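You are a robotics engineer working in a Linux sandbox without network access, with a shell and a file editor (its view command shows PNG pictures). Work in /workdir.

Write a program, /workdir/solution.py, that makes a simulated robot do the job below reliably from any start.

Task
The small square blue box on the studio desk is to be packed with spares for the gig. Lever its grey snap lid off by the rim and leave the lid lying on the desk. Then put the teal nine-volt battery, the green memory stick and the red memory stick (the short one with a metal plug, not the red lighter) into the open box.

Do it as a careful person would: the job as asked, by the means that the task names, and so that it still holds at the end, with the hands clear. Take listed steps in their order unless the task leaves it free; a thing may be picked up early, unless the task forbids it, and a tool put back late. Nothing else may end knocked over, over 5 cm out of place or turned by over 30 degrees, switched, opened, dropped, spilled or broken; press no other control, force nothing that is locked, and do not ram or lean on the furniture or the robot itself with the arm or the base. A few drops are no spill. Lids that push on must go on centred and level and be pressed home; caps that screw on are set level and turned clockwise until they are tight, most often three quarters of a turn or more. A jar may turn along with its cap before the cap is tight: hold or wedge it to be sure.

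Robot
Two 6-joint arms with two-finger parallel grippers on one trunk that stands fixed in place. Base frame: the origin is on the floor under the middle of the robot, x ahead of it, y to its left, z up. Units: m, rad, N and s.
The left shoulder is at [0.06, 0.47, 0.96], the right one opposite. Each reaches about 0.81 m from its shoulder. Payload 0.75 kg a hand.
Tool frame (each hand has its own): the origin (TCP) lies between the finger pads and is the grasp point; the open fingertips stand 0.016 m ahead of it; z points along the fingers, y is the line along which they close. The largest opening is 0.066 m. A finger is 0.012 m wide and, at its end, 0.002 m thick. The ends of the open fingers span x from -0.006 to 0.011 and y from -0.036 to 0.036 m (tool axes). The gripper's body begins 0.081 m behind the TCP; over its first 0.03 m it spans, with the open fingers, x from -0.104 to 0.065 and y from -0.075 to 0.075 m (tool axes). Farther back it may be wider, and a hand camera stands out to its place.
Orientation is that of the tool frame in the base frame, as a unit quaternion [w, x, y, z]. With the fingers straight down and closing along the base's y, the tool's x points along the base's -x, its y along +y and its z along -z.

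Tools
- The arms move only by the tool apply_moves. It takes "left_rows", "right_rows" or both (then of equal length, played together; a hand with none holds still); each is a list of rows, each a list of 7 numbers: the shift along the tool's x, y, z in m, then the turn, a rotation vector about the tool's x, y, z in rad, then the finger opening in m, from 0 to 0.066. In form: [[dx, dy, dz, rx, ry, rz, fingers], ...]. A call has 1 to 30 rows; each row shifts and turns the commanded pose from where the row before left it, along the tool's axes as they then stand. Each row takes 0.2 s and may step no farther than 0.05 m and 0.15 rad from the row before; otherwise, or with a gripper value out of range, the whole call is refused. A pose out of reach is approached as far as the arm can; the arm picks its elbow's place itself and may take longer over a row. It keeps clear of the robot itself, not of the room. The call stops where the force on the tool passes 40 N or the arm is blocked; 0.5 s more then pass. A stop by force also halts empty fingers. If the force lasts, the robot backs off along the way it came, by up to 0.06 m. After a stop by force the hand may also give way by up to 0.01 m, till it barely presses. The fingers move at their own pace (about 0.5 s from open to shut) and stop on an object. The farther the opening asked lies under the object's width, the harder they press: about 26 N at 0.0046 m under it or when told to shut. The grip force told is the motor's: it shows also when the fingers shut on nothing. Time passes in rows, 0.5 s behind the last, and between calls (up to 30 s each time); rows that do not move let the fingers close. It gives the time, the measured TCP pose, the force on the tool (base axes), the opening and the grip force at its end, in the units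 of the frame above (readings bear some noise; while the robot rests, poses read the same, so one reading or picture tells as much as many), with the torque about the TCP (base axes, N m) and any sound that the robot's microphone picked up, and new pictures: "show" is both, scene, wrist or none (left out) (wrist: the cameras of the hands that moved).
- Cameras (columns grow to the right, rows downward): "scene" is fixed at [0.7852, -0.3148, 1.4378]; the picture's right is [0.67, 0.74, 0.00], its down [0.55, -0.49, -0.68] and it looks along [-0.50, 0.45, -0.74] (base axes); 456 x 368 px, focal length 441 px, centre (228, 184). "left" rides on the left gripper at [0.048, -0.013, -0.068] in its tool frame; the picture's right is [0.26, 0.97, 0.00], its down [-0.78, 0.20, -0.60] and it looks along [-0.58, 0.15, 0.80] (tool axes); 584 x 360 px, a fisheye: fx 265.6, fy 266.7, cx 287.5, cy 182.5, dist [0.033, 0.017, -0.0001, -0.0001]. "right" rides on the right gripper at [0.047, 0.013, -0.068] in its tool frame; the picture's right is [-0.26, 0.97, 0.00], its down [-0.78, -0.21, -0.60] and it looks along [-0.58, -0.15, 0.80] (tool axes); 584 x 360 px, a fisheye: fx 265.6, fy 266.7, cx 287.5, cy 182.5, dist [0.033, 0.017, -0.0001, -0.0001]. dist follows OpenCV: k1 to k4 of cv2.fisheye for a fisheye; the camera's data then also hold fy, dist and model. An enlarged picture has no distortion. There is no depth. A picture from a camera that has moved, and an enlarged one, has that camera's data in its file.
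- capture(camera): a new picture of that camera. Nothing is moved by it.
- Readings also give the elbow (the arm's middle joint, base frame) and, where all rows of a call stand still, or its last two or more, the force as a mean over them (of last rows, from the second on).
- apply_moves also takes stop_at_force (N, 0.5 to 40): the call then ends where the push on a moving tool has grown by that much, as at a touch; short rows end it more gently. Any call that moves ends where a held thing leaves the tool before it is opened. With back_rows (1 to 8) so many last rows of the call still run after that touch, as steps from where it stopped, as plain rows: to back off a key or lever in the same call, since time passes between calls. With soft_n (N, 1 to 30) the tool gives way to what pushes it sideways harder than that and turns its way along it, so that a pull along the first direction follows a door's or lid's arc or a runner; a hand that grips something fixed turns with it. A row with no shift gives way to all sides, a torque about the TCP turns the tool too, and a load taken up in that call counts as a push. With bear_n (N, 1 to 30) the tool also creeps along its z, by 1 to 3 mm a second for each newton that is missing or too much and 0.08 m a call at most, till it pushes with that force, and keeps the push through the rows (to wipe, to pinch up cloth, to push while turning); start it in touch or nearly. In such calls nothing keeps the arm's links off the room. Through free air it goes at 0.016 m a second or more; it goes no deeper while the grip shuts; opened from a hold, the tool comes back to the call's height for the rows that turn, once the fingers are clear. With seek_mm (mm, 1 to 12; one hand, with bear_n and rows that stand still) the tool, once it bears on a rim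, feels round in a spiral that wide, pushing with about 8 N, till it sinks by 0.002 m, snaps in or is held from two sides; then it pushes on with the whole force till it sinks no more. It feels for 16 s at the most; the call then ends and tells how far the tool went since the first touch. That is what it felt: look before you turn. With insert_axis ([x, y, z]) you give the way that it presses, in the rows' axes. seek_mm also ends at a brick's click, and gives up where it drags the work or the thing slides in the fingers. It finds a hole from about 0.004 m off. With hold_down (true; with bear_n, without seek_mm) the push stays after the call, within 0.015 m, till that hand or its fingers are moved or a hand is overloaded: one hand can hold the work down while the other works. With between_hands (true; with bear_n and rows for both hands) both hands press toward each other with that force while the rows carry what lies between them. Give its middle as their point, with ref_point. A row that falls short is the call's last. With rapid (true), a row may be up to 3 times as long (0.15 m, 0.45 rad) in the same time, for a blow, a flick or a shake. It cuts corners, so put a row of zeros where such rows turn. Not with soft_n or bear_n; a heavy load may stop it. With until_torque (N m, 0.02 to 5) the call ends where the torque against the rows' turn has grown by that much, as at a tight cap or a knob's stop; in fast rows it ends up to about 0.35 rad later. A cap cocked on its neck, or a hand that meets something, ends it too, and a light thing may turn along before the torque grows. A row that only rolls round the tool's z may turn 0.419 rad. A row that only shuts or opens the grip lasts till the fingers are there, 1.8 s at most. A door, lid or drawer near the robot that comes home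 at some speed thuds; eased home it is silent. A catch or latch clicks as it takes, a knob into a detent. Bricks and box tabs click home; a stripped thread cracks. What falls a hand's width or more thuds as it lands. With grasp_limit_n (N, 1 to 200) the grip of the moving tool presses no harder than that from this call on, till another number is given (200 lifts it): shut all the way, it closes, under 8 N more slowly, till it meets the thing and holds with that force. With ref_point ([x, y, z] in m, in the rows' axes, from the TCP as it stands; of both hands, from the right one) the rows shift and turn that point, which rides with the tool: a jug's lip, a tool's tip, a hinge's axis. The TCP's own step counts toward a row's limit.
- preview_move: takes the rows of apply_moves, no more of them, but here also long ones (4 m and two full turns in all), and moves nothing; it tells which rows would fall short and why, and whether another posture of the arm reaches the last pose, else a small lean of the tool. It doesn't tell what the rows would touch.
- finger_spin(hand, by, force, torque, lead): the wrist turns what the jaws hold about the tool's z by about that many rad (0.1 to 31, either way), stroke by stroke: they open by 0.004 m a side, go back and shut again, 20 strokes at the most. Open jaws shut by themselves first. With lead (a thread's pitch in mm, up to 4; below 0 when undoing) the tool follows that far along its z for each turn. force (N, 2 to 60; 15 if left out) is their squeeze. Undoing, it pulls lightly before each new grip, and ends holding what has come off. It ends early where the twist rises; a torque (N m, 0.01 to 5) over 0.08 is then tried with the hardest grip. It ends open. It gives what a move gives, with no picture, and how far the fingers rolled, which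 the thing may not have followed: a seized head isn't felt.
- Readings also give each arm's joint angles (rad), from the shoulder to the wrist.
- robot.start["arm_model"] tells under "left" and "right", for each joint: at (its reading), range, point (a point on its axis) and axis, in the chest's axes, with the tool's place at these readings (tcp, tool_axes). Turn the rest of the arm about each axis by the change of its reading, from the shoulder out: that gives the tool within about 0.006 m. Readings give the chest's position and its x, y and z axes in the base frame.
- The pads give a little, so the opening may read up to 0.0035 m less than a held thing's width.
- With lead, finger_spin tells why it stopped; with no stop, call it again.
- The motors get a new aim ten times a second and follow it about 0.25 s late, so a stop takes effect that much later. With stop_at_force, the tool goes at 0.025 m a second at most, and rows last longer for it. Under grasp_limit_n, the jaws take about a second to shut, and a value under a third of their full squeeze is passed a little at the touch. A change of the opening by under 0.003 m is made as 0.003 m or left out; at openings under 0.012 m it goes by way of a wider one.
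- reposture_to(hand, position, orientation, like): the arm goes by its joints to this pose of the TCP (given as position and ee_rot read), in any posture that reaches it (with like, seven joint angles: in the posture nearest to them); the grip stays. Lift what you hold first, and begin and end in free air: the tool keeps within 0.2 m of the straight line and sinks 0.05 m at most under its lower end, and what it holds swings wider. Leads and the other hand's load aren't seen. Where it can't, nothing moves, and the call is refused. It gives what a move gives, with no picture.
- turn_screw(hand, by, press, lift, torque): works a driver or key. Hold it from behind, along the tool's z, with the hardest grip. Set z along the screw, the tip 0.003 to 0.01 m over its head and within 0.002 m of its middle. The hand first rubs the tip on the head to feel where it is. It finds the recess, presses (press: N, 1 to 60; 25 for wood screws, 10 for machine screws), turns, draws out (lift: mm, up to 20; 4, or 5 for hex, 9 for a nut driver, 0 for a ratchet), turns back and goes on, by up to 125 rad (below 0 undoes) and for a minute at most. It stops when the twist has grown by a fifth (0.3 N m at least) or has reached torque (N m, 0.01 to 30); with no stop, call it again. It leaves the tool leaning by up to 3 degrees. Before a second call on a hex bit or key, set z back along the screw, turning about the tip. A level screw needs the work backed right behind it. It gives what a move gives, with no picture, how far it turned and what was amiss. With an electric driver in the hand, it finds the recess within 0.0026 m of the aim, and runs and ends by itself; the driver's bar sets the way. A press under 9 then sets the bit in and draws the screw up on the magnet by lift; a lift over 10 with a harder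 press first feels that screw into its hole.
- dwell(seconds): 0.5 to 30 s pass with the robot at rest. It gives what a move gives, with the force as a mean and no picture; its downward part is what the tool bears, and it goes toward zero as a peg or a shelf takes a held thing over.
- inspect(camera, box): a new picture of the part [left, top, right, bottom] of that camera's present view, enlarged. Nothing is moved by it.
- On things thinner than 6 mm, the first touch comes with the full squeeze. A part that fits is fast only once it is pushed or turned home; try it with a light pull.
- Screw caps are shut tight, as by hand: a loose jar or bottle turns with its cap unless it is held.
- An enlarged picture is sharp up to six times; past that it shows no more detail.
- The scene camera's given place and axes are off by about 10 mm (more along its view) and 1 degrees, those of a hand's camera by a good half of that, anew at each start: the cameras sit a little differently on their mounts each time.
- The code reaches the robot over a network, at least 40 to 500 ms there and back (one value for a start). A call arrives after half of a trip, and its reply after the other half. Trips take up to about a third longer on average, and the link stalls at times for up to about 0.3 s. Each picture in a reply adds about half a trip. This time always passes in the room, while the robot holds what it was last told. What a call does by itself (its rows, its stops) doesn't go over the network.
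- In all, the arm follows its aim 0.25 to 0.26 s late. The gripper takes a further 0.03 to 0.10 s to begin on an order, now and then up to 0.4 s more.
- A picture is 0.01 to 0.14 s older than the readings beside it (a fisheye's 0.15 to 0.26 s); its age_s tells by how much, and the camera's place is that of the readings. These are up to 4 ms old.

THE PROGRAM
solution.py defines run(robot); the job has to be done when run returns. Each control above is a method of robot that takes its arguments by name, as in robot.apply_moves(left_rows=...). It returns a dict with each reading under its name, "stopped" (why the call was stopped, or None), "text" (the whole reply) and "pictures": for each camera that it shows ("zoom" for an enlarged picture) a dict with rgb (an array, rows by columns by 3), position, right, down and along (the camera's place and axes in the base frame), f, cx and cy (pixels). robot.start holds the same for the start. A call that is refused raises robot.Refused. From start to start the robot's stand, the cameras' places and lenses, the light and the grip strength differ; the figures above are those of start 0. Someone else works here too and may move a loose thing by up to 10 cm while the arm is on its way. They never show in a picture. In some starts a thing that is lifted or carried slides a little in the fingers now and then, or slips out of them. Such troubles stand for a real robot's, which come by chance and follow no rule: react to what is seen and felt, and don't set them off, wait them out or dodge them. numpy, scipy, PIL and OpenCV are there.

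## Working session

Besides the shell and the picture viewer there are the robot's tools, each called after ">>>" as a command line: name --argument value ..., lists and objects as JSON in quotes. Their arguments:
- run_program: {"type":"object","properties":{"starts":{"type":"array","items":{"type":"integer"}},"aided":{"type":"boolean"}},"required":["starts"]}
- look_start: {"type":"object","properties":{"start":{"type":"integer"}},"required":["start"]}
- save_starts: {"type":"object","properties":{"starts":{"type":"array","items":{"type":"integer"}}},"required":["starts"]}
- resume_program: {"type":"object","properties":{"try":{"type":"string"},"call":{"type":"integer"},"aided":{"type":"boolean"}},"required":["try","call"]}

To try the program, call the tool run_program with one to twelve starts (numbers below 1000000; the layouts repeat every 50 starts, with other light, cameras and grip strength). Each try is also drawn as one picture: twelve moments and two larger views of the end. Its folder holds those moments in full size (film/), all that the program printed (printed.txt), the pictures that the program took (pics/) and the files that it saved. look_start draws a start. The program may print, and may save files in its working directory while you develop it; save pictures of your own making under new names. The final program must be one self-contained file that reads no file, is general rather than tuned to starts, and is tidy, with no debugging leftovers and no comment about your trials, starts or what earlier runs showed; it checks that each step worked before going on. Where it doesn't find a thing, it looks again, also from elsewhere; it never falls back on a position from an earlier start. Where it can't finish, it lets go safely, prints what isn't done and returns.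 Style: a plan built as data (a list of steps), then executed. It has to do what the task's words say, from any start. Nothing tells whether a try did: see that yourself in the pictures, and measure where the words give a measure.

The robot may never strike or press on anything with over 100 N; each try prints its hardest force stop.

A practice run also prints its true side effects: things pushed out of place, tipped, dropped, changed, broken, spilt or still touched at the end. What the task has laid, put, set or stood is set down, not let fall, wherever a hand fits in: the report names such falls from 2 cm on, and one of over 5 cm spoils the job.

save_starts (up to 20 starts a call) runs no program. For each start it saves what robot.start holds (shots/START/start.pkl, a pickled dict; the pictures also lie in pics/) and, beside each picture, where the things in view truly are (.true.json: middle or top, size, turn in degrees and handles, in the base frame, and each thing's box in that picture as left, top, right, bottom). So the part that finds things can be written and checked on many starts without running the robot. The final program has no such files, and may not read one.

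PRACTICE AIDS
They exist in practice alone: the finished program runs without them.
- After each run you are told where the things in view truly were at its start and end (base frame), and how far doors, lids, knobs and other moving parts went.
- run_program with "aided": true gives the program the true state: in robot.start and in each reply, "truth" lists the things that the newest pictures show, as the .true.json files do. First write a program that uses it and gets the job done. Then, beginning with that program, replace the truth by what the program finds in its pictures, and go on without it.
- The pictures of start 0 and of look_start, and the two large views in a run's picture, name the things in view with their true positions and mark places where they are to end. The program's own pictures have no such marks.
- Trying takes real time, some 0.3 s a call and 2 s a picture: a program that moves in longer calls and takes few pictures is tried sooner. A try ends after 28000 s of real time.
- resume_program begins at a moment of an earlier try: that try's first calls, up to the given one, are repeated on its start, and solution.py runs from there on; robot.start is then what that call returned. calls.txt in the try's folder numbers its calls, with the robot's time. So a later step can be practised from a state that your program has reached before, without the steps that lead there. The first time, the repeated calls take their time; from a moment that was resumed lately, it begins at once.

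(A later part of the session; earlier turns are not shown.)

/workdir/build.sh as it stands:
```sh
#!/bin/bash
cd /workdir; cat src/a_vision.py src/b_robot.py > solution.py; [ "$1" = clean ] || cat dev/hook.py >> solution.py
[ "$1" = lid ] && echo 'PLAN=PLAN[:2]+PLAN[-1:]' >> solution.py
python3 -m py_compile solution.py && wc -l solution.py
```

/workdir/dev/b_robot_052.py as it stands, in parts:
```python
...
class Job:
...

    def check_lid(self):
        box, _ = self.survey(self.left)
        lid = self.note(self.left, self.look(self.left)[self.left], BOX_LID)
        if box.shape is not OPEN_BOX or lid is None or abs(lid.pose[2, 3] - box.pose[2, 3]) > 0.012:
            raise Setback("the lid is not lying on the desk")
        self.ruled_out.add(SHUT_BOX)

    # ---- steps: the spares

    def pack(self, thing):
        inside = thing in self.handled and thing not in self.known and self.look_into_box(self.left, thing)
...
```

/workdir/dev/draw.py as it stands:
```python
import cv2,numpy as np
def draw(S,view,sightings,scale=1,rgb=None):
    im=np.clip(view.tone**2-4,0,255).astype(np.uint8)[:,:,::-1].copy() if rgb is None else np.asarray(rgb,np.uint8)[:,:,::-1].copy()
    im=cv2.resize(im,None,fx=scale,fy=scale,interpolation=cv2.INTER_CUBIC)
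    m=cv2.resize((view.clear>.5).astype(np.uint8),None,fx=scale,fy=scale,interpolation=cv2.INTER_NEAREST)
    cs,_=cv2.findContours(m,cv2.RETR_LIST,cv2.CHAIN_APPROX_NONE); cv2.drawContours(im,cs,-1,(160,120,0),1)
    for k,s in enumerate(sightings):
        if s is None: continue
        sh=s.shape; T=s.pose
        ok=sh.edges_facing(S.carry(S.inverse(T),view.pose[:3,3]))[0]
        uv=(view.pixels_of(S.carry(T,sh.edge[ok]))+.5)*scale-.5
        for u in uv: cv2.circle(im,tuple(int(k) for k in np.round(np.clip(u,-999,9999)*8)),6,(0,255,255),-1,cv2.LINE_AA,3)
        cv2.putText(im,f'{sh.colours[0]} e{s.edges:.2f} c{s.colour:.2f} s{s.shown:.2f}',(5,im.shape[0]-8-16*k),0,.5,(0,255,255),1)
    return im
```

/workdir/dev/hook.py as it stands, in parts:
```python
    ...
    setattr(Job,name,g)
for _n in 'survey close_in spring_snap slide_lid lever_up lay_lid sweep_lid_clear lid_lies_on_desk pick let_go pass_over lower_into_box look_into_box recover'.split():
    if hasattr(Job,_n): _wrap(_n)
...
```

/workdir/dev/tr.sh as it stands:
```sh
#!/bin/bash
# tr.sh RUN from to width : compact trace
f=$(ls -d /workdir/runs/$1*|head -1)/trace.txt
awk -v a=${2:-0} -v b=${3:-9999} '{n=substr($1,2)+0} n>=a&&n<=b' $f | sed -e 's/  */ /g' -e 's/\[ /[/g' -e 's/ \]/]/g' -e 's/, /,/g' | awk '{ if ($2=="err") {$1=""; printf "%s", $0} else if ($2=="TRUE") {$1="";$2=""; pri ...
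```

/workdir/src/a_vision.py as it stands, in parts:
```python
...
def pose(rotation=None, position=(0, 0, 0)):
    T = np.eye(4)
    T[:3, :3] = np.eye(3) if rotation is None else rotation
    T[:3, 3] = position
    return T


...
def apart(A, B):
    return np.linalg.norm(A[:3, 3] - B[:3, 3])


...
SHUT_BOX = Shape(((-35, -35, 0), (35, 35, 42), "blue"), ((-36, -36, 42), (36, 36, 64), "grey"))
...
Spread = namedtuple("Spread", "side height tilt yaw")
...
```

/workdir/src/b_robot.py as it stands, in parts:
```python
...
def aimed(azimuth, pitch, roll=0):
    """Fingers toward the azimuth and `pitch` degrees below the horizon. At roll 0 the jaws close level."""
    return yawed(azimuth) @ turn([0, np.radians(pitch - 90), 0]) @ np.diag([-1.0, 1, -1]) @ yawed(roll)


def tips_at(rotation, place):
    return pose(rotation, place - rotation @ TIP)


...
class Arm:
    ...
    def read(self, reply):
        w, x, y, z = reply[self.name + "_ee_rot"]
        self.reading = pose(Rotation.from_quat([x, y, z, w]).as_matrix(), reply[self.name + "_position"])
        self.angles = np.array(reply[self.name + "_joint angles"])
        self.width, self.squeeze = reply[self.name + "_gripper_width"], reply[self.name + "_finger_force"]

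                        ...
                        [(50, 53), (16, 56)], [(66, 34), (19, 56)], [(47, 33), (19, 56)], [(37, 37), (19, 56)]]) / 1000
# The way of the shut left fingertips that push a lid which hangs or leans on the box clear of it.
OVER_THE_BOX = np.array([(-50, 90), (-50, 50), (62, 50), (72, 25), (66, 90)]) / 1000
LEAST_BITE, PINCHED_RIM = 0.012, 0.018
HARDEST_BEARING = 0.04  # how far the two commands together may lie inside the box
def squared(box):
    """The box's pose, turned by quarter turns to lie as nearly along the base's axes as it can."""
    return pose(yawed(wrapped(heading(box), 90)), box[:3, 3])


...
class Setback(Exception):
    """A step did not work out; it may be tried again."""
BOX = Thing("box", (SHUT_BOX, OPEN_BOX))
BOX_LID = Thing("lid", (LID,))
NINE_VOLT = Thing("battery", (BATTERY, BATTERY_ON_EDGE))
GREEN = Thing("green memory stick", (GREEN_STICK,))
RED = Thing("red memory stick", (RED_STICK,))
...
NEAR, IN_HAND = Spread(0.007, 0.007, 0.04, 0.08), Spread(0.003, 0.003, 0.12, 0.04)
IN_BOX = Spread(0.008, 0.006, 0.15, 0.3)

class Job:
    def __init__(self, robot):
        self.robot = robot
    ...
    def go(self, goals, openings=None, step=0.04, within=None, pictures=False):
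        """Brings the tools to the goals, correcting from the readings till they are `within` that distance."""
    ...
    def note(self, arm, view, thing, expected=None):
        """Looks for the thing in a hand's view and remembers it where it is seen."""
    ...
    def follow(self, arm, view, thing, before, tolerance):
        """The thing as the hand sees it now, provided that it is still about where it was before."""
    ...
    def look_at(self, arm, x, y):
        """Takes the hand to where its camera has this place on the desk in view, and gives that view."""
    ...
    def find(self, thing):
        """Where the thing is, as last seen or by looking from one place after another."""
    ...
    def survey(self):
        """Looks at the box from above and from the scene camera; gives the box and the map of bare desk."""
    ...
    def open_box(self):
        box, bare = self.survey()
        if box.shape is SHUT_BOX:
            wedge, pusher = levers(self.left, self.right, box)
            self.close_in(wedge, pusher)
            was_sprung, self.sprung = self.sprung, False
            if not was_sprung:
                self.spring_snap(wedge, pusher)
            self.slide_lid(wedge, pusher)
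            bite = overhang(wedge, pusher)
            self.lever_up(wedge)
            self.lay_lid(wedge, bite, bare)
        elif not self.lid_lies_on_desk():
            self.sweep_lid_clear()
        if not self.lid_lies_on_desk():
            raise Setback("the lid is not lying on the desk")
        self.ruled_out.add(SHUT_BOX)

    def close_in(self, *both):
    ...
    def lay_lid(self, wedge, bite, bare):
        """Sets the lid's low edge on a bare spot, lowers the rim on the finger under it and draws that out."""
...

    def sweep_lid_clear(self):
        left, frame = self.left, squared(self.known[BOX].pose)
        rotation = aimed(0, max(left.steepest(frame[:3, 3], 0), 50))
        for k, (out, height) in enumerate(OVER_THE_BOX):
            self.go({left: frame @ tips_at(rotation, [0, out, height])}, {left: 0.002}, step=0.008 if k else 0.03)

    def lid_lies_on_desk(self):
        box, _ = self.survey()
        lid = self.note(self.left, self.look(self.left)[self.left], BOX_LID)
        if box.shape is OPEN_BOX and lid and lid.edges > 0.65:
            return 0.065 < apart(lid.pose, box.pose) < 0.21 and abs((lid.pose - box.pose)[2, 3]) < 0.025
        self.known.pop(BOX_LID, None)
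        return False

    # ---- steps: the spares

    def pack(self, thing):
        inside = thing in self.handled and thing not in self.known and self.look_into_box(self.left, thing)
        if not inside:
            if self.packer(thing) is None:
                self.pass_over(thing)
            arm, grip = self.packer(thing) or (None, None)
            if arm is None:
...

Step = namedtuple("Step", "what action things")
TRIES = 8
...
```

```bash
cd /workdir && cp src/b_robot.py dev/b_robot_059.py && python3 - <<'E'
p='src/b_robot.py'; s=open(p).read()
def rep(a,b):
    global s
    assert s.count(a)==1,(s.count(a),a)
    s=s.replace(a,b)
rep('''# The way of the shut left fingertips that push a lid which hangs or leans on the box clear of it.
OVER_THE_BOX = np.array([(-50, 90), (-50, 50), (62, 50), (72, 25), (66, 90)]) / 1000
''','''# The way of the shut left fingertips that draw a lid which leans on the box down onto the desk.
DOWN_THE_LID = np.array([(62, 90), (62, 42), (97, 14), (97, 90)]) / 1000
''')
rep('''            self.lay_lid(wedge, bite, bare)
        elif not self.lid_lies_on_desk():
            self.sweep_lid_clear()
        if not self.lid_lies_on_desk():
            raise Setback("the lid is not lying on the desk")
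        self.ruled_out.add(SHUT_BOX)
''','''            self.lay_lid(wedge, bite, bare)
            if self.survey()[0].shape is SHUT_BOX:
                raise Setback("the lid is still on the box")
        self.ruled_out.add(SHUT_BOX)
''')
a=s.index('    def sweep_lid_clear'); b=s.index('    # ---- steps: the spares')
s=s[:a]+'''    def settle_lid(self):
        """Makes sure that the lid lies flat on the desk and does not lean on the box."""
        if not self.lid_lies_on_desk():
            frame = squared(self.known[BOX].pose)
            for k, (out, height) in enumerate(DOWN_THE_LID):
                tool = frame @ tips_at(aimed(0, 60), [0, out, height])
                self.go({self.left: tool}, {self.left: 0.002}, step=0.008 if k else 0.03)
            if not self.lid_lies_on_desk():
                raise Setback("the lid is not seen lying on the desk")

    def lid_lies_on_desk(self):
        x, y = self.find(BOX).pose[:2, 3]
        view = self.look_at(self.left, x, y + 0.05)
        box, lid = self.follow(self.left, view, BOX, self.known[BOX], 0.04), self.note(self.left, view, BOX_LID)
        if lid and lid.edges > 0.65:
            return 0.065 < apart(lid.pose, box.pose) < 0.21 and abs((lid.pose - box.pose)[2, 3]) < 0.025
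        self.known.pop(BOX_LID, None)
        return False

'''+s[b:]
a=s.index('Step = namedtuple(')
s=s[:a]+'''# A vital step is one without which the later ones cannot be done.
Step = namedtuple("Step", "what action things tries vital")
PLAN = [
    Step("find where the hand cameras sit", Job.calibrate, (), tries=4, vital=True),
    Step("lever the lid off", Job.open_box, (), tries=8, vital=True),
    Step("leave the lid lying on the desk", Job.settle_lid, (), tries=2, vital=False),
    Step("put the battery into the box", Job.pack, (NINE_VOLT,), tries=9, vital=False),
    Step("put the green memory stick into the box", Job.pack, (GREEN,), tries=9, vital=False),
    Step("put the red memory stick into the box", Job.pack, (RED,), tries=9, vital=False),
    Step("take the hands clear", Job.park, (), tries=3, vital=False),
]


def attempt(job, what, action, things=()):
    try:
        action(job, *things)
        return True
    except (Setback, job.robot.Refused) as setback:
        print(f"{what}: {setback}")
        return False


def carry_out(job, step):
    for _ in range(step.tries):
        if attempt(job, step.what, step.action, step.things):
            return True
        any(attempt(job, "draw back", Job.recover) for _ in range(3))
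    return False


def run(robot):
    job, not_done = Job(robot), []
    for k, step in enumerate(PLAN):
        if not carry_out(job, step):
            not_done += PLAN[k:-1] if step.vital else [step]
            if step.vital:
                carry_out(job, PLAN[-1])
                break
    print("Not done: " + "; ".join(step.what for step in not_done) if not_done else "Done.")
'''
rep('''IN_BOX = Spread(0.008, 0.006, 0.15, 0.3)

class Job''','''IN_BOX = Spread(0.008, 0.006, 0.15, 0.3)


class Job''')
open(p,'w').write(s)
E
sed -i 's/sweep_lid_clear/settle_lid/' dev/hook.py
sed -i 's/PLAN=PLAN\[:2\]/PLAN=PLAN[:3]/' build.sh
./build.sh lid
```

```text
1389 solution.py
```

>>> resume_program --try "057_start28" --call 90 --aided true

```text
start 28: the program ran to its end; ended at 239 s after 25 calls; force stops 0; side effects: none; picture: runs/060_start28/film.png
truly, at the start (base frame, m): ear plug box middle [0.44, 0.03, 0.771], turned -90.0 degrees; nine volt battery middle [0.48, -0.19, 0.792], turned -90.0 degrees; memory stick middle [0.426, -0.13, 0.787], turned -90.0 degrees; memory stick middle [0.516, -0.12, 0.787], turned -90.0 degrees; ear plug box lid middle [0.44, 0.03, 0.803], turned -90.0 degrees; white adapter lead middle [0.515, -0.023, 0.759]; usb plug middle [0.516, -0.03, 0.754], turned 80.0 degrees; video adapter middle [0.57, 0.065, 0.755], turned 76.0 degrees; laptop lid middle [0.476, -0.241, 0.78], turned to -0.0 degrees (shut 0.0, open 103.0); loose usb cable middle [0.61, 0.081, 0.755]; jack plug middle [0.572, -0.044, 0.754], turned 13.0 degrees; laptop middle [0.483, -0.241, 0.761], turned -86.0 degrees; usb plug middle [0.627, 0.215, 0.754], turned -62.0 degrees; usb plug middle [0.624, -0.069, 0.754], turned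 38.0 degrees; loose audio cable middle [0.702, 0.058, 0.763]; loose usb cable middle [0.703, 0.031, 0.758]
truly, at the end (base frame, m): ear plug box middle [0.461, 0.001, 0.771], turned -78.0 degrees; nine volt battery middle [0.48, -0.19, 0.792], turned -90.0 degrees; memory stick middle [0.426, -0.13, 0.787], turned -90.0 degrees; memory stick middle [0.516, -0.12, 0.787], turned -90.0 degrees; laptop lid middle [0.476, -0.241, 0.78], turned to -0.0 degrees (shut 0.0, open 103.0); laptop middle [0.483, -0.241, 0.761], turned -86.0 degrees; kick fader middle [0.414, -0.548, 0.815], slid to -0.0 (shut 0.0, open 0.08); first f key middle [0.464, -0.574, 0.856], turned to -0.0 degrees (shut 0.0, open 4.0); ear plug box lid middle [0.463, 0.06, 0.781], turned -96.0 degrees; snare fader middle [0.414, -0.583, 0.815], slid to -0.0 (shut 0.0, open 0.08); first g key middle [0.46, -0.598, 0.855], turned to -0.0 degrees (shut 0.0, open 4.0); hats fader middle [0.414, -0.617, 0.815], slid to -0.0 (shut 0.0, open 0.08); first a key middle [0.46, -0.62, 0.855], turned to -0.0 degrees (shut 0.0, open 4.0); first a sharp key middle [0.484, -0.631, 0.865], turned to -0.0 degrees (shut 0.0, open 6.0); first b key middle [0.465, -0.644, 0.856], turned to -0.0 degrees (shut 0.0, open 4.0); usb plug middle [0.627, 0.215, 0.754], turned -62.0 degrees
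truly, parts that move: laptop lid turns from 0 (shut) to 103 (open) degrees: -0 at the start, -0 to -0 on the way, -0 at the end; kick fader slides from 0 (shut) to 80 (open) mm: -0 at the start, -0 to -0 on the way, -0 at the end; first f key turns from 0 (shut) to 4 (open) degrees: -0 at the start, -0 to -0 on the way, -0 at the end; snare fader slides from 0 (shut) to 80 (open) mm: -0 at the start, -0 to -0 on the way, -0 at the end; first g key turns from 0 (shut) to 4 (open) degrees: -0 at the start, -0 to -0 on the way, -0 at the end; hats fader slides from 0 (shut) to 80 (open) mm: -0 at the start, -0 to -0 on the way, -0 at the end; first a key turns from 0 (shut) to 4 (open) degrees: -0 at the start, -0 to -0 on the way, -0 at the end; first b key turns from 0 (shut) to 4 (open) degrees: -0 at the start, -0 to -0 on the way, -0 at the end
leave the lid lying on the desk: the lid is not seen lying on the desk
leave the lid lying on the desk: the lid is not seen lying on the desk
Not done: leave the lid lying on the desk
```

```bash
cd /workdir && dev/tr.sh 060_start28 0 200 170; ls runs/060_start28 runs/060_start28/film
```

```text
  T  box [459,51,771] y-90 t0 | battery [480,-190,792] y-90 t0 | stick [426,-130,787] y-90 t0 | stick [516,-120,787] y-90 t0 | lid [472,108,781] y-106 t38
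[1] l 405,89,961 lag 0,0,-2 w59.9 f0 F19 r 301,-303,989 lag -2,-2,-3 w59.8 f0 F7
[2] l 387,87,952 lag 2,-2,-16 w45.0 f0 F22 r 282,-304,998 lag -2,-2,1 w44.6 f0 F15
[3] l 368,87,958 lag 3,-2,-15 w25.0 f0 F18 r 261,-302,1003 lag -2,-1,1 w24.7 f0 F13
[3] mount [-6. 7.7 8.3] 0.9
[3] mount [10.7 1.8 -12.8] 0.93
[3] == survey
 v004_001 SHUT_BOX wide e0.38 c0.38 s0.45 at 294,-211,690 yaw-4 lean1 d 24,-6,-60
 v004_002 OPEN_BOX wide e0.49 c0.37 s1.00 at 285,76,751 yaw14 lean18 d 1,-20,1
[5] l 301,298,986 lag 4,-4,-6 w25.0 f0 F15 err 1,-2,-4
[6] r 344,-2,938 lag -3,-4,3 w59.8 f0 F25 err -3,-2,-1
 v006_003 SHUT_BOX wide e0.61 c0.73 s0.97 at 447,33,738 yaw-3 lean7 d -5,-7,-12
 v006_004 OPEN_BOX wide e0.46 c0.89 s1.00 at 439,33,755 yaw-2 lean0 d -6,-0,5
 v006_005 RED_STICK wide e0.89 c0.81 s1.00 at 444,-152,761 yaw1 lean7 d 13,-10,-10
 v006_006 GREEN_STICK wide e0.93 c0.66 s0.78 at 545,-149,759 yaw-3 lean0 d 9,-7,-11
 v006_007 BATTERY wide e0.96 c0.94 s1.00 at 496,-216,765 yaw-0 lean5 d 9,-4,-5
 v006_008 BATTERY_ON_EDGE wide e0.66 c0.96 s1.00 at 498,-219,758 yaw-11 lean8 d 11,-14,-13
[7] r 295,-301,991 lag -2,1,-1 w59.8 f0 F14 err -5,-1,0
[8] l 400,69,953 lag 0,2,-0 w59.9 f0 F23 err -1,0,-2
 v008_009 SHUT_BOX near e0.44 c0.75 s1.00 at 450,47,758 yaw-2 lean7 d -19,9,5
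 v008_010 SHUT_BOX wide e0.38 c0.72 s1.00 at 451,51,752 yaw-1 lean5 d -50,11,1
 v008_011 OPEN_BOX wide e0.78 c0.90 s1.00 at 453,46,747 yaw-1 lean1 d 1,6,-4
 v009_012 OPEN_BOX near e0.43 c0.19 s1.00 at 499,67,723 yaw-3 lean4 d 41,21,-25
 v009_013 SHUT_BOX wide e0.35 c0.38 s1.00 at 468,93,771 yaw-22 lean5 d 135,249,21
 v009_014 OPEN_BOX wide e0.27 c0.42 s1.00 at 323,168,747 yaw-9 lean0 d 18,-12,-3
[9] == lid_lies_on_desk
[10] l 390,96,950 lag 1,-3,-16 w59.9 f0 F25 err 1,-1,-4
 v010_016 OPEN_BOX near e0.64 c0.81 s1.00 at 456,48,747 yaw-0 lean0 d -2,1,-1
 v010_017 OPEN_BOX wide e0.65 c0.79 s0.99 at 456,48,747 yaw-0 lean0 d -3,-6,-3
 v010_018 LID wide e0.47 c0.98 s1.00 at 490,106,718 yaw-18 lean2 d 38,-4,-51
[11] l 452,107,849 lag 2,-5,5 w2.5 f0 F6 err 0,-2,-4
  T  box [456,33,771] y-89 t0 | lid [468,91,781] y-105 t37
[12] l 456,107,807 lag 8,-4,10 w2.2 f0 F11 err 5,-2,3
  T  box [455,30,771] y-89 t0 | lid [465,87,781] y-105 t39
[13] l 453,141,775 lag 4,-5,4 w2.5 f0 F8 err 1,-3,-2
  T  lid [466,87,781] y-103 t39
[14] l 455,141,847 lag -2,2,-21 w2.5 f0 F9 err 3,-2,-6
[14] == lid_lies_on_desk
[15] l 458,140,867 lag -1,3,-20 w2.5 f0 F10 err 3,-2,-2
[16] l 390,94,946 lag 1,0,-5 w60.5 f0 F15 err 1,-3,-7
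 v016_019 OPEN_BOX near e0.68 c0.63 s0.95 at 453,23,744 yaw-0 lean1 d -4,-24,-4
 v016_020 OPEN_BOX wide e0.67 c0.64 s0.95 at 452,23,746 yaw-1 lean1 d 0,4,-3
 v016_021 LID wide e0.57 c0.92 s1.00 at 704,81,771 yaw-55 lean2 d 238,-15,3
[16] == recover
[16] == lid_lies_on_desk
[17] l 388,68,951 lag 1,-1,1 w60.5 f0 F23 err -0,-3,-2
 v017_022 OPEN_BOX near e0.69 c0.85 s1.00 at 457,22,749 yaw1 lean2 d -0,1,4
 v017_023 LID wide e0.57 c0.90 s1.00 at 698,82,769 yaw-50 lean7 d 106,-133,1
[18] l 448,88,850 lag 2,-4,5 w1.3 f0 F7 err 1,-1,-2
  T  box [461,7,771] y-80 t0 | lid [463,66,781] y-94 t37
[19] l 448,89,800 lag 5,-3,5 w1.1 f0 F8 err 1,0,-4
  T  box [461,1,771] y-78 t0 | lid [463,60,781] y-96 t37
[20] l 445,123,768 lag -2,0,-18 w1.3 f0 F20 err -2,-0,-8
[21] l 449,122,849 lag -3,2,-22 w1.3 f0 F9 err 2,-2,-3
[21] == lid_lies_on_desk
[22] l 450,121,865 lag -2,1,-21 w1.3 f0 F9 err 2,-1,-2
[23] l 385,76,948 lag 1,1,-2 w60.3 f0 F21 err 0,-1,-4
 v023_024 OPEN_BOX near e0.62 c0.48 s0.88 at 459,-1,748 yaw11 lean1 d 6,-27,1
 v023_025 OPEN_BOX wide e0.57 c0.47 s0.87 at 460,-2,746 yaw11 lean0 d -6,21,-1
 v023_026 LID wide e0.64 c0.95 s1.00 at 698,84,773 yaw39 lean6 d 106,-124,4
[23] == recover
[24] l 301,300,982 lag 5,-2,-7 w60.3 f0 F15 err 1,0,-6
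[24] cpu 23.548049903
runs/060_start28:
bare009.png
calls.txt
film
film.png
pics
printed.txt
solution.py
trace.txt
v004_001_SHUT_BOX.jpg
v004_001_SHUT_BOX.pkl
v004_002_OPEN_BOX.jpg
v004_002_OPEN_BOX.pkl
v006_003_SHUT_BOX.jpg
v006_003_SHUT_BOX.pkl
v006_004_OPEN_BOX.jpg
v006_004_OPEN_BOX.pkl
v006_005_RED_STICK.jpg
v006_005_RED_STICK.pkl
v006_006_GREEN_STICK.jpg
v006_006_GREEN_STICK.pkl
v006_007_BATTERY.jpg
v006_007_BATTERY.pkl
v006_008_BATTERY_ON_EDGE.jpg
v006_008_BATTERY_ON_EDGE.pkl
v008_009_SHUT_BOX.jpg
v008_009_SHUT_BOX.pkl
v008_010_SHUT_BOX.jpg
v008_010_SHUT_BOX.pkl
v008_011_OPEN_BOX.jpg
v008_011_OPEN_BOX.pkl
v009_012_OPEN_BOX.jpg
v009_012_OPEN_BOX.pkl
v009_013_SHUT_BOX.jpg
v009_013_SHUT_BOX.pkl
v009_014_OPEN_BOX.jpg
v009_014_OPEN_BOX.pkl
v010_016_OPEN_BOX.jpg
v010_016_OPEN_BOX.pkl
v010_017_OPEN_BOX.jpg
v010_017_OPEN_BOX.pkl
v010_018_LID.jpg
v010_018_LID.pkl
v016_019_OPEN_BOX.jpg
v016_019_OPEN_BOX.pkl
v016_020_OPEN_BOX.jpg
v016_020_OPEN_BOX.pkl
v016_021_LID.jpg
v016_021_LID.pkl
v017_022_OPEN_BOX.jpg
v017_022_OPEN_BOX.pkl
v017_023_LID.jpg
v017_023_LID.pkl
v023_024_OPEN_BOX.jpg
v023_024_OPEN_BOX.pkl
v023_025_OPEN_BOX.jpg
v023_025_OPEN_BOX.pkl
v023_026_LID.jpg
v023_026_LID.pkl

runs/060_start28/film:
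00_170s.png
01_180s.png
02_180s.png
03_195s.png
04_200s.png
05_200s.png
06_212s.png
07_212s.png
08_225s.png
09_239s.png
10_239s.png
11_239s.png
```

View /workdir/runs/060_start28/film.png

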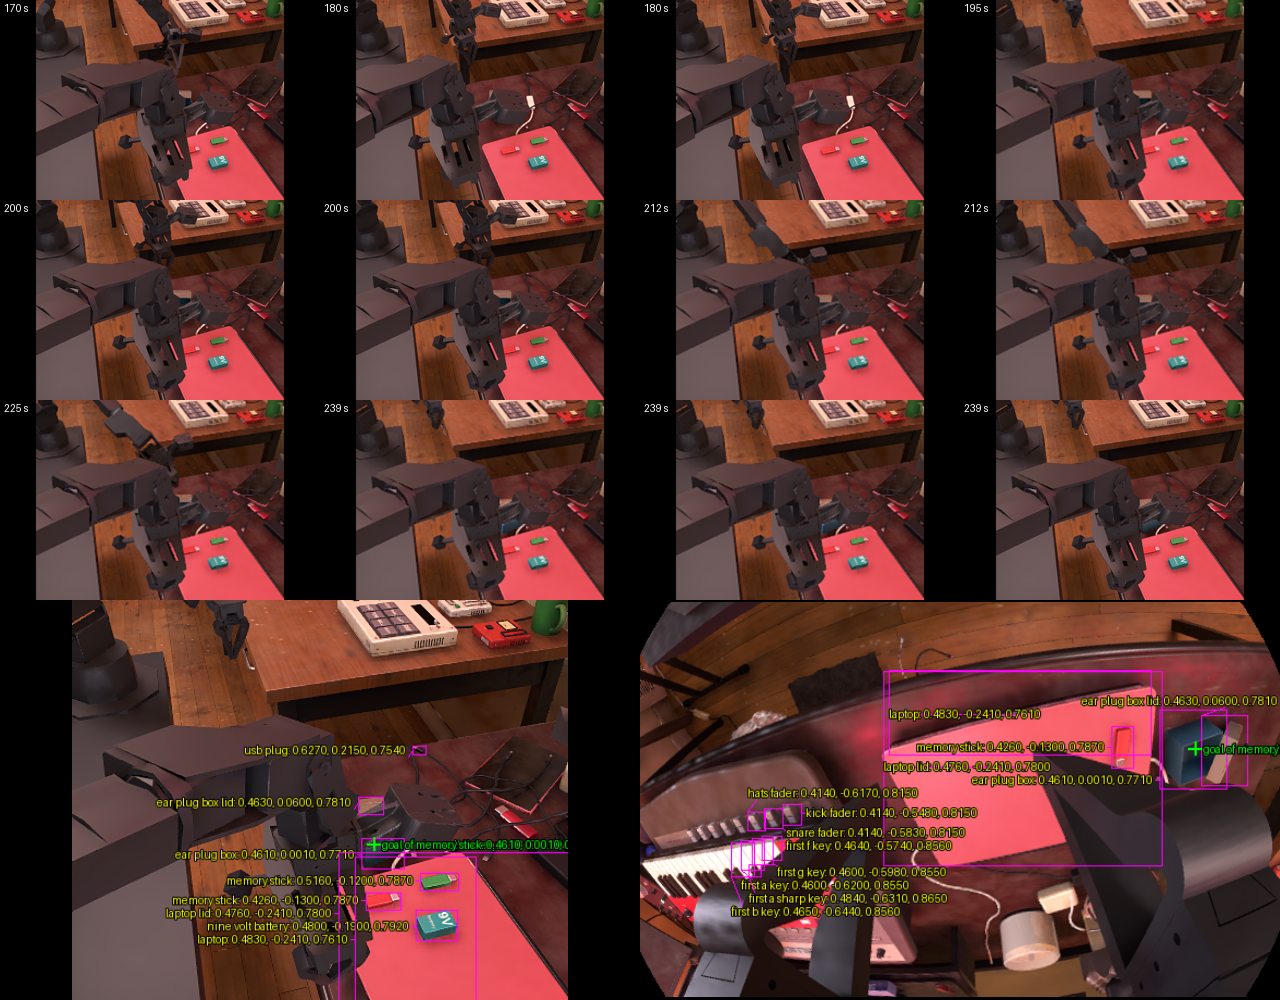

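```bash
cd /workdir && python3 - <<'E'
p='src/b_robot.py'; s=open(p).read()
def rep(a,b):
    global s
    assert s.count(a)==1,(s.count(a),a)
    s=s.replace(a,b)
rep('''# The way of the shut left fingertips that draw a lid which leans on the box down onto the desk.
DOWN_THE_LID = np.array([(62, 90), (62, 42), (97, 14), (97, 90)]) / 1000
''','''# The way of the shut left fingertips that push a lid which leans on the box clear of it.
OVER_THE_WALL = np.array([(5, 90), (5, 53), (58, 53), (58, 22), (66, 22), (58, 90)]) / 1000
''')
rep('''enumerate(DOWN_THE_LID)''','''enumerate(OVER_THE_WALL)''')
rep('''step=0.008 if k else 0.03)
            if not self.lid''','''step=0.008 if k else 0.03, within=0.004)
            if not self.lid''')
open(p,'w').write(s)
E
./build.sh lid
```

```text
1389 solution.py
```

>>> resume_program --try "057_start28" --call 90 --aided true

```text
start 28: the program ran to its end; ended at 231 s after 27 calls; force stops 0; side effects: none; picture: runs/061_start28/film.png
truly, at the start (base frame, m): ear plug box middle [0.44, 0.03, 0.771], turned -90.0 degrees; nine volt battery middle [0.48, -0.19, 0.792], turned -90.0 degrees; memory stick middle [0.426, -0.13, 0.787], turned -90.0 degrees; memory stick middle [0.516, -0.12, 0.787], turned -90.0 degrees; ear plug box lid middle [0.44, 0.03, 0.803], turned -90.0 degrees; white adapter lead middle [0.515, -0.023, 0.759]; usb plug middle [0.516, -0.03, 0.754], turned 80.0 degrees; video adapter middle [0.57, 0.065, 0.755], turned 76.0 degrees; laptop lid middle [0.476, -0.241, 0.78], turned to -0.0 degrees (shut 0.0, open 103.0); loose usb cable middle [0.61, 0.081, 0.755]; jack plug middle [0.572, -0.044, 0.754], turned 13.0 degrees; laptop middle [0.483, -0.241, 0.761], turned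 -86.0 degrees; usb plug middle [0.627, 0.215, 0.754], turned -62.0 degrees; usb plug middle [0.624, -0.069, 0.754], turned 38.0 degrees; loose audio cable middle [0.702, 0.058, 0.763]; loose usb cable middle [0.703, 0.031, 0.758]
truly, at the end (base frame, m): ear plug box middle [0.471, 0.07, 0.771], turned -100.0 degrees; nine volt battery middle [0.48, -0.19, 0.792], turned -90.0 degrees; memory stick middle [0.426, -0.13, 0.787], turned -90.0 degrees; memory stick middle [0.516, -0.12, 0.787], turned -90.0 degrees; laptop lid middle [0.476, -0.241, 0.78], turned to -0.0 degrees (shut 0.0, open 103.0); laptop middle [0.483, -0.241, 0.761], turned -86.0 degrees; kick fader middle [0.414, -0.548, 0.815], slid to -0.0 (shut 0.0, open 0.08); ear plug box lid middle [0.496, 0.153, 0.761], turned -124.0 degrees; first f key middle [0.464, -0.574, 0.856], turned to -0.0 degrees (shut 0.0, open 4.0); snare fader middle [0.414, -0.583, 0.815], slid to -0.0 (shut 0.0, open 0.08); first g key middle [0.46, -0.598, 0.855], turned to -0.0 degrees (shut 0.0, open 4.0); hats fader middle [0.414, -0.617, 0.815], slid to -0.0 (shut 0.0, open 0.08); first a key middle [0.46, -0.62, 0.855], turned to -0.0 degrees (shut 0.0, open 4.0); first a sharp key middle [0.484, -0.631, 0.865], turned to -0.0 degrees (shut 0.0, open 6.0); first b key middle [0.465, -0.644, 0.856], turned to -0.0 degrees (shut 0.0, open 4.0); bass fader middle [0.414, -0.652, 0.815], slid to -0.0 (shut 0.0, open 0.08)
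truly, parts that move: laptop lid turns from 0 (shut) to 103 (open) degrees: -0 at the start, -0 to -0 on the way, -0 at the end; kick fader slides from 0 (shut) to 80 (open) mm: -0 at the start, -0 to -0 on the way, -0 at the end; first f key turns from 0 (shut) to 4 (open) degrees: -0 at the start, -0 to -0 on the way, -0 at the end; snare fader slides from 0 (shut) to 80 (open) mm: -0 at the start, -0 to -0 on the way, -0 at the end; first g key turns from 0 (shut) to 4 (open) degrees: -0 at the start, -0 to -0 on the way, -0 at the end; hats fader slides from 0 (shut) to 80 (open) mm: -0 at the start, -0 to -0 on the way, -0 at the end; first a key turns from 0 (shut) to 4 (open) degrees: -0 at the start, -0 to -0 on the way, -0 at the end; first b key turns from 0 (shut) to 4 (open) degrees: -0 at the start, -0 to -0 on the way, -0 at the end
Done.
```

```bash
cd /workdir && dev/tr.sh 061_start28 9 200 170
```

```text
 v009_010 OPEN_BOX near e0.47 c0.13 s1.00 at 482,44,747 yaw4 lean9 d 24,-3,-0
 v009_011 SHUT_BOX wide e0.33 c0.56 s1.00 at 476,106,758 yaw-13 lean1 d 178,353,12
 v009_012 OPEN_BOX wide e0.31 c0.36 s1.00 at 324,144,757 yaw-10 lean0 d 19,-29,10
[9] == lid_lies_on_desk
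[10] l 389,97,947 lag 1,-3,-16 w59.9 f0 F24 err 0,-0,-4
 v010_014 OPEN_BOX near e0.65 c0.84 s1.00 at 457,50,748 yaw-1 lean1 d -1,3,0
 v010_015 OPEN_BOX wide e0.66 c0.84 s1.00 at 457,50,748 yaw-1 lean1 d -2,-4,1
 v010_016 LID wide e0.52 c0.91 s1.00 at 705,89,762 yaw-54 lean3 d 246,-28,-4
[11] l 453,56,850 lag 2,0,0 w2.5 f0 F16
[12] l 453,56,849 lag 1,-1,-17 w2.5 f0 F22
[13] l 453,57,848 lag -1,-1,-21 w2.5 f0 F17 err 1,-2,-4
[14] l 453,59,811 lag 2,-4,4 w2.5 f0 F5
[15] l 451,60,810 lag -2,1,-18 w2.5 f0 F8
[16] l 452,60,811 lag -2,2,-21 w2.5 f0 F8 err 1,-0,-4
  T  box [459,70,771] y-94 t0 | lid [481,133,781] y-118 t37
[17] l 452,110,812 lag -2,-1,-17 w2.5 f0 F20
  T  lid [482,135,781] y-118 t37
[18] l 453,112,812 lag -2,-1,-17 w2.5 f0 F16 err 1,-1,-3
  T  box [465,68,771] y-95 t0 | lid [486,135,781] y-116 t37
[19] l 460,108,808 lag 10,-11,33 w2.3 f0 F34 err 8,-4,24
  T  box [463,79,772] y-92 t1 | lid [494,150,781] y-128 t38
[20] l 454,119,782 lag 7,-7,10 w1.8 f32 F11 err 2,-2,-3
  T  box [462,71,836] y-91 t1 | lid [494,152,761] y-126 t0
[21] l 452,109,846 lag -2,2,-23 w1.8 f33 F11
  T  box [461,72,838] y-91 t1
[22] l 451,110,848 lag -2,-2,-18 w1.8 f33 F21
  T  box [463,74,838] y-91 t1
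[23] l 453,112,848 lag -2,-2,-18 w1.8 f33 F19 err 1,-1,-4
[23] == lid_lies_on_desk
  T  box [466,70,854] y-91 t1
[24] l 456,108,864 lag -3,-1,-23 w1.8 f34 F10 err 3,-4,-3
  T  box [471,70,771] y-100 t0 | lid [496,153,761] y-124 t0
[25] l 389,102,950 lag -0,0,-20 w59.9 f0 F9 err 1,-3,-1
 v025_017 OPEN_BOX near e0.95 c0.91 s1.00 at 466,71,748 yaw-11 lean0 d 9,16,2
 v025_018 LID wide e0.92 c0.97 s1.00 at 492,154,749 yaw56 lean1 d -2,2,-18
[26] l 300,296,985 lag 3,-6,-5 w59.9 f0 F14 err 1,-4,-2
[26] cpu 16.076179037
```

```bash
cd /workdir && python3 - <<'E'
p='src/b_robot.py'; s=open(p).read()
def rep(a,b):
    global s
    assert s.count(a)==1,(s.count(a),a)
    s=s.replace(a,b)
rep('''# The way of the shut left fingertips that push a lid which leans on the box clear of it.
OVER_THE_WALL = np.array([(5, 90), (5, 53), (58, 53), (58, 22), (66, 22), (58, 90)]) / 1000
''','')
a=s.index('    def settle_lid'); b=s.index('    # ---- steps: the spares')
s=s[:a]+'''    def check_lid(self):
        x, y = self.find(BOX).pose[:2, 3]
        view = self.look_at(self.left, x, y + 0.05)
        box, lid = self.follow(self.left, view, BOX, self.known[BOX], 0.04), self.note(self.left, view, BOX_LID)
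        if not (lid and lid.edges > 0.65 and 0.065 < apart(lid.pose, box.pose) < 0.21
                and abs((lid.pose - box.pose)[2, 3]) < 0.025):
            self.known.pop(BOX_LID, None)
            raise Setback("the lid is not seen lying flat on the desk")

'''+s[b:]
rep('Job.settle_lid','Job.check_lid')
open(p,'w').write(s)
E
sed -i 's/settle_lid lid_lies_on_desk //' dev/hook.py
./build.sh
```

```text
1376 solution.py
```

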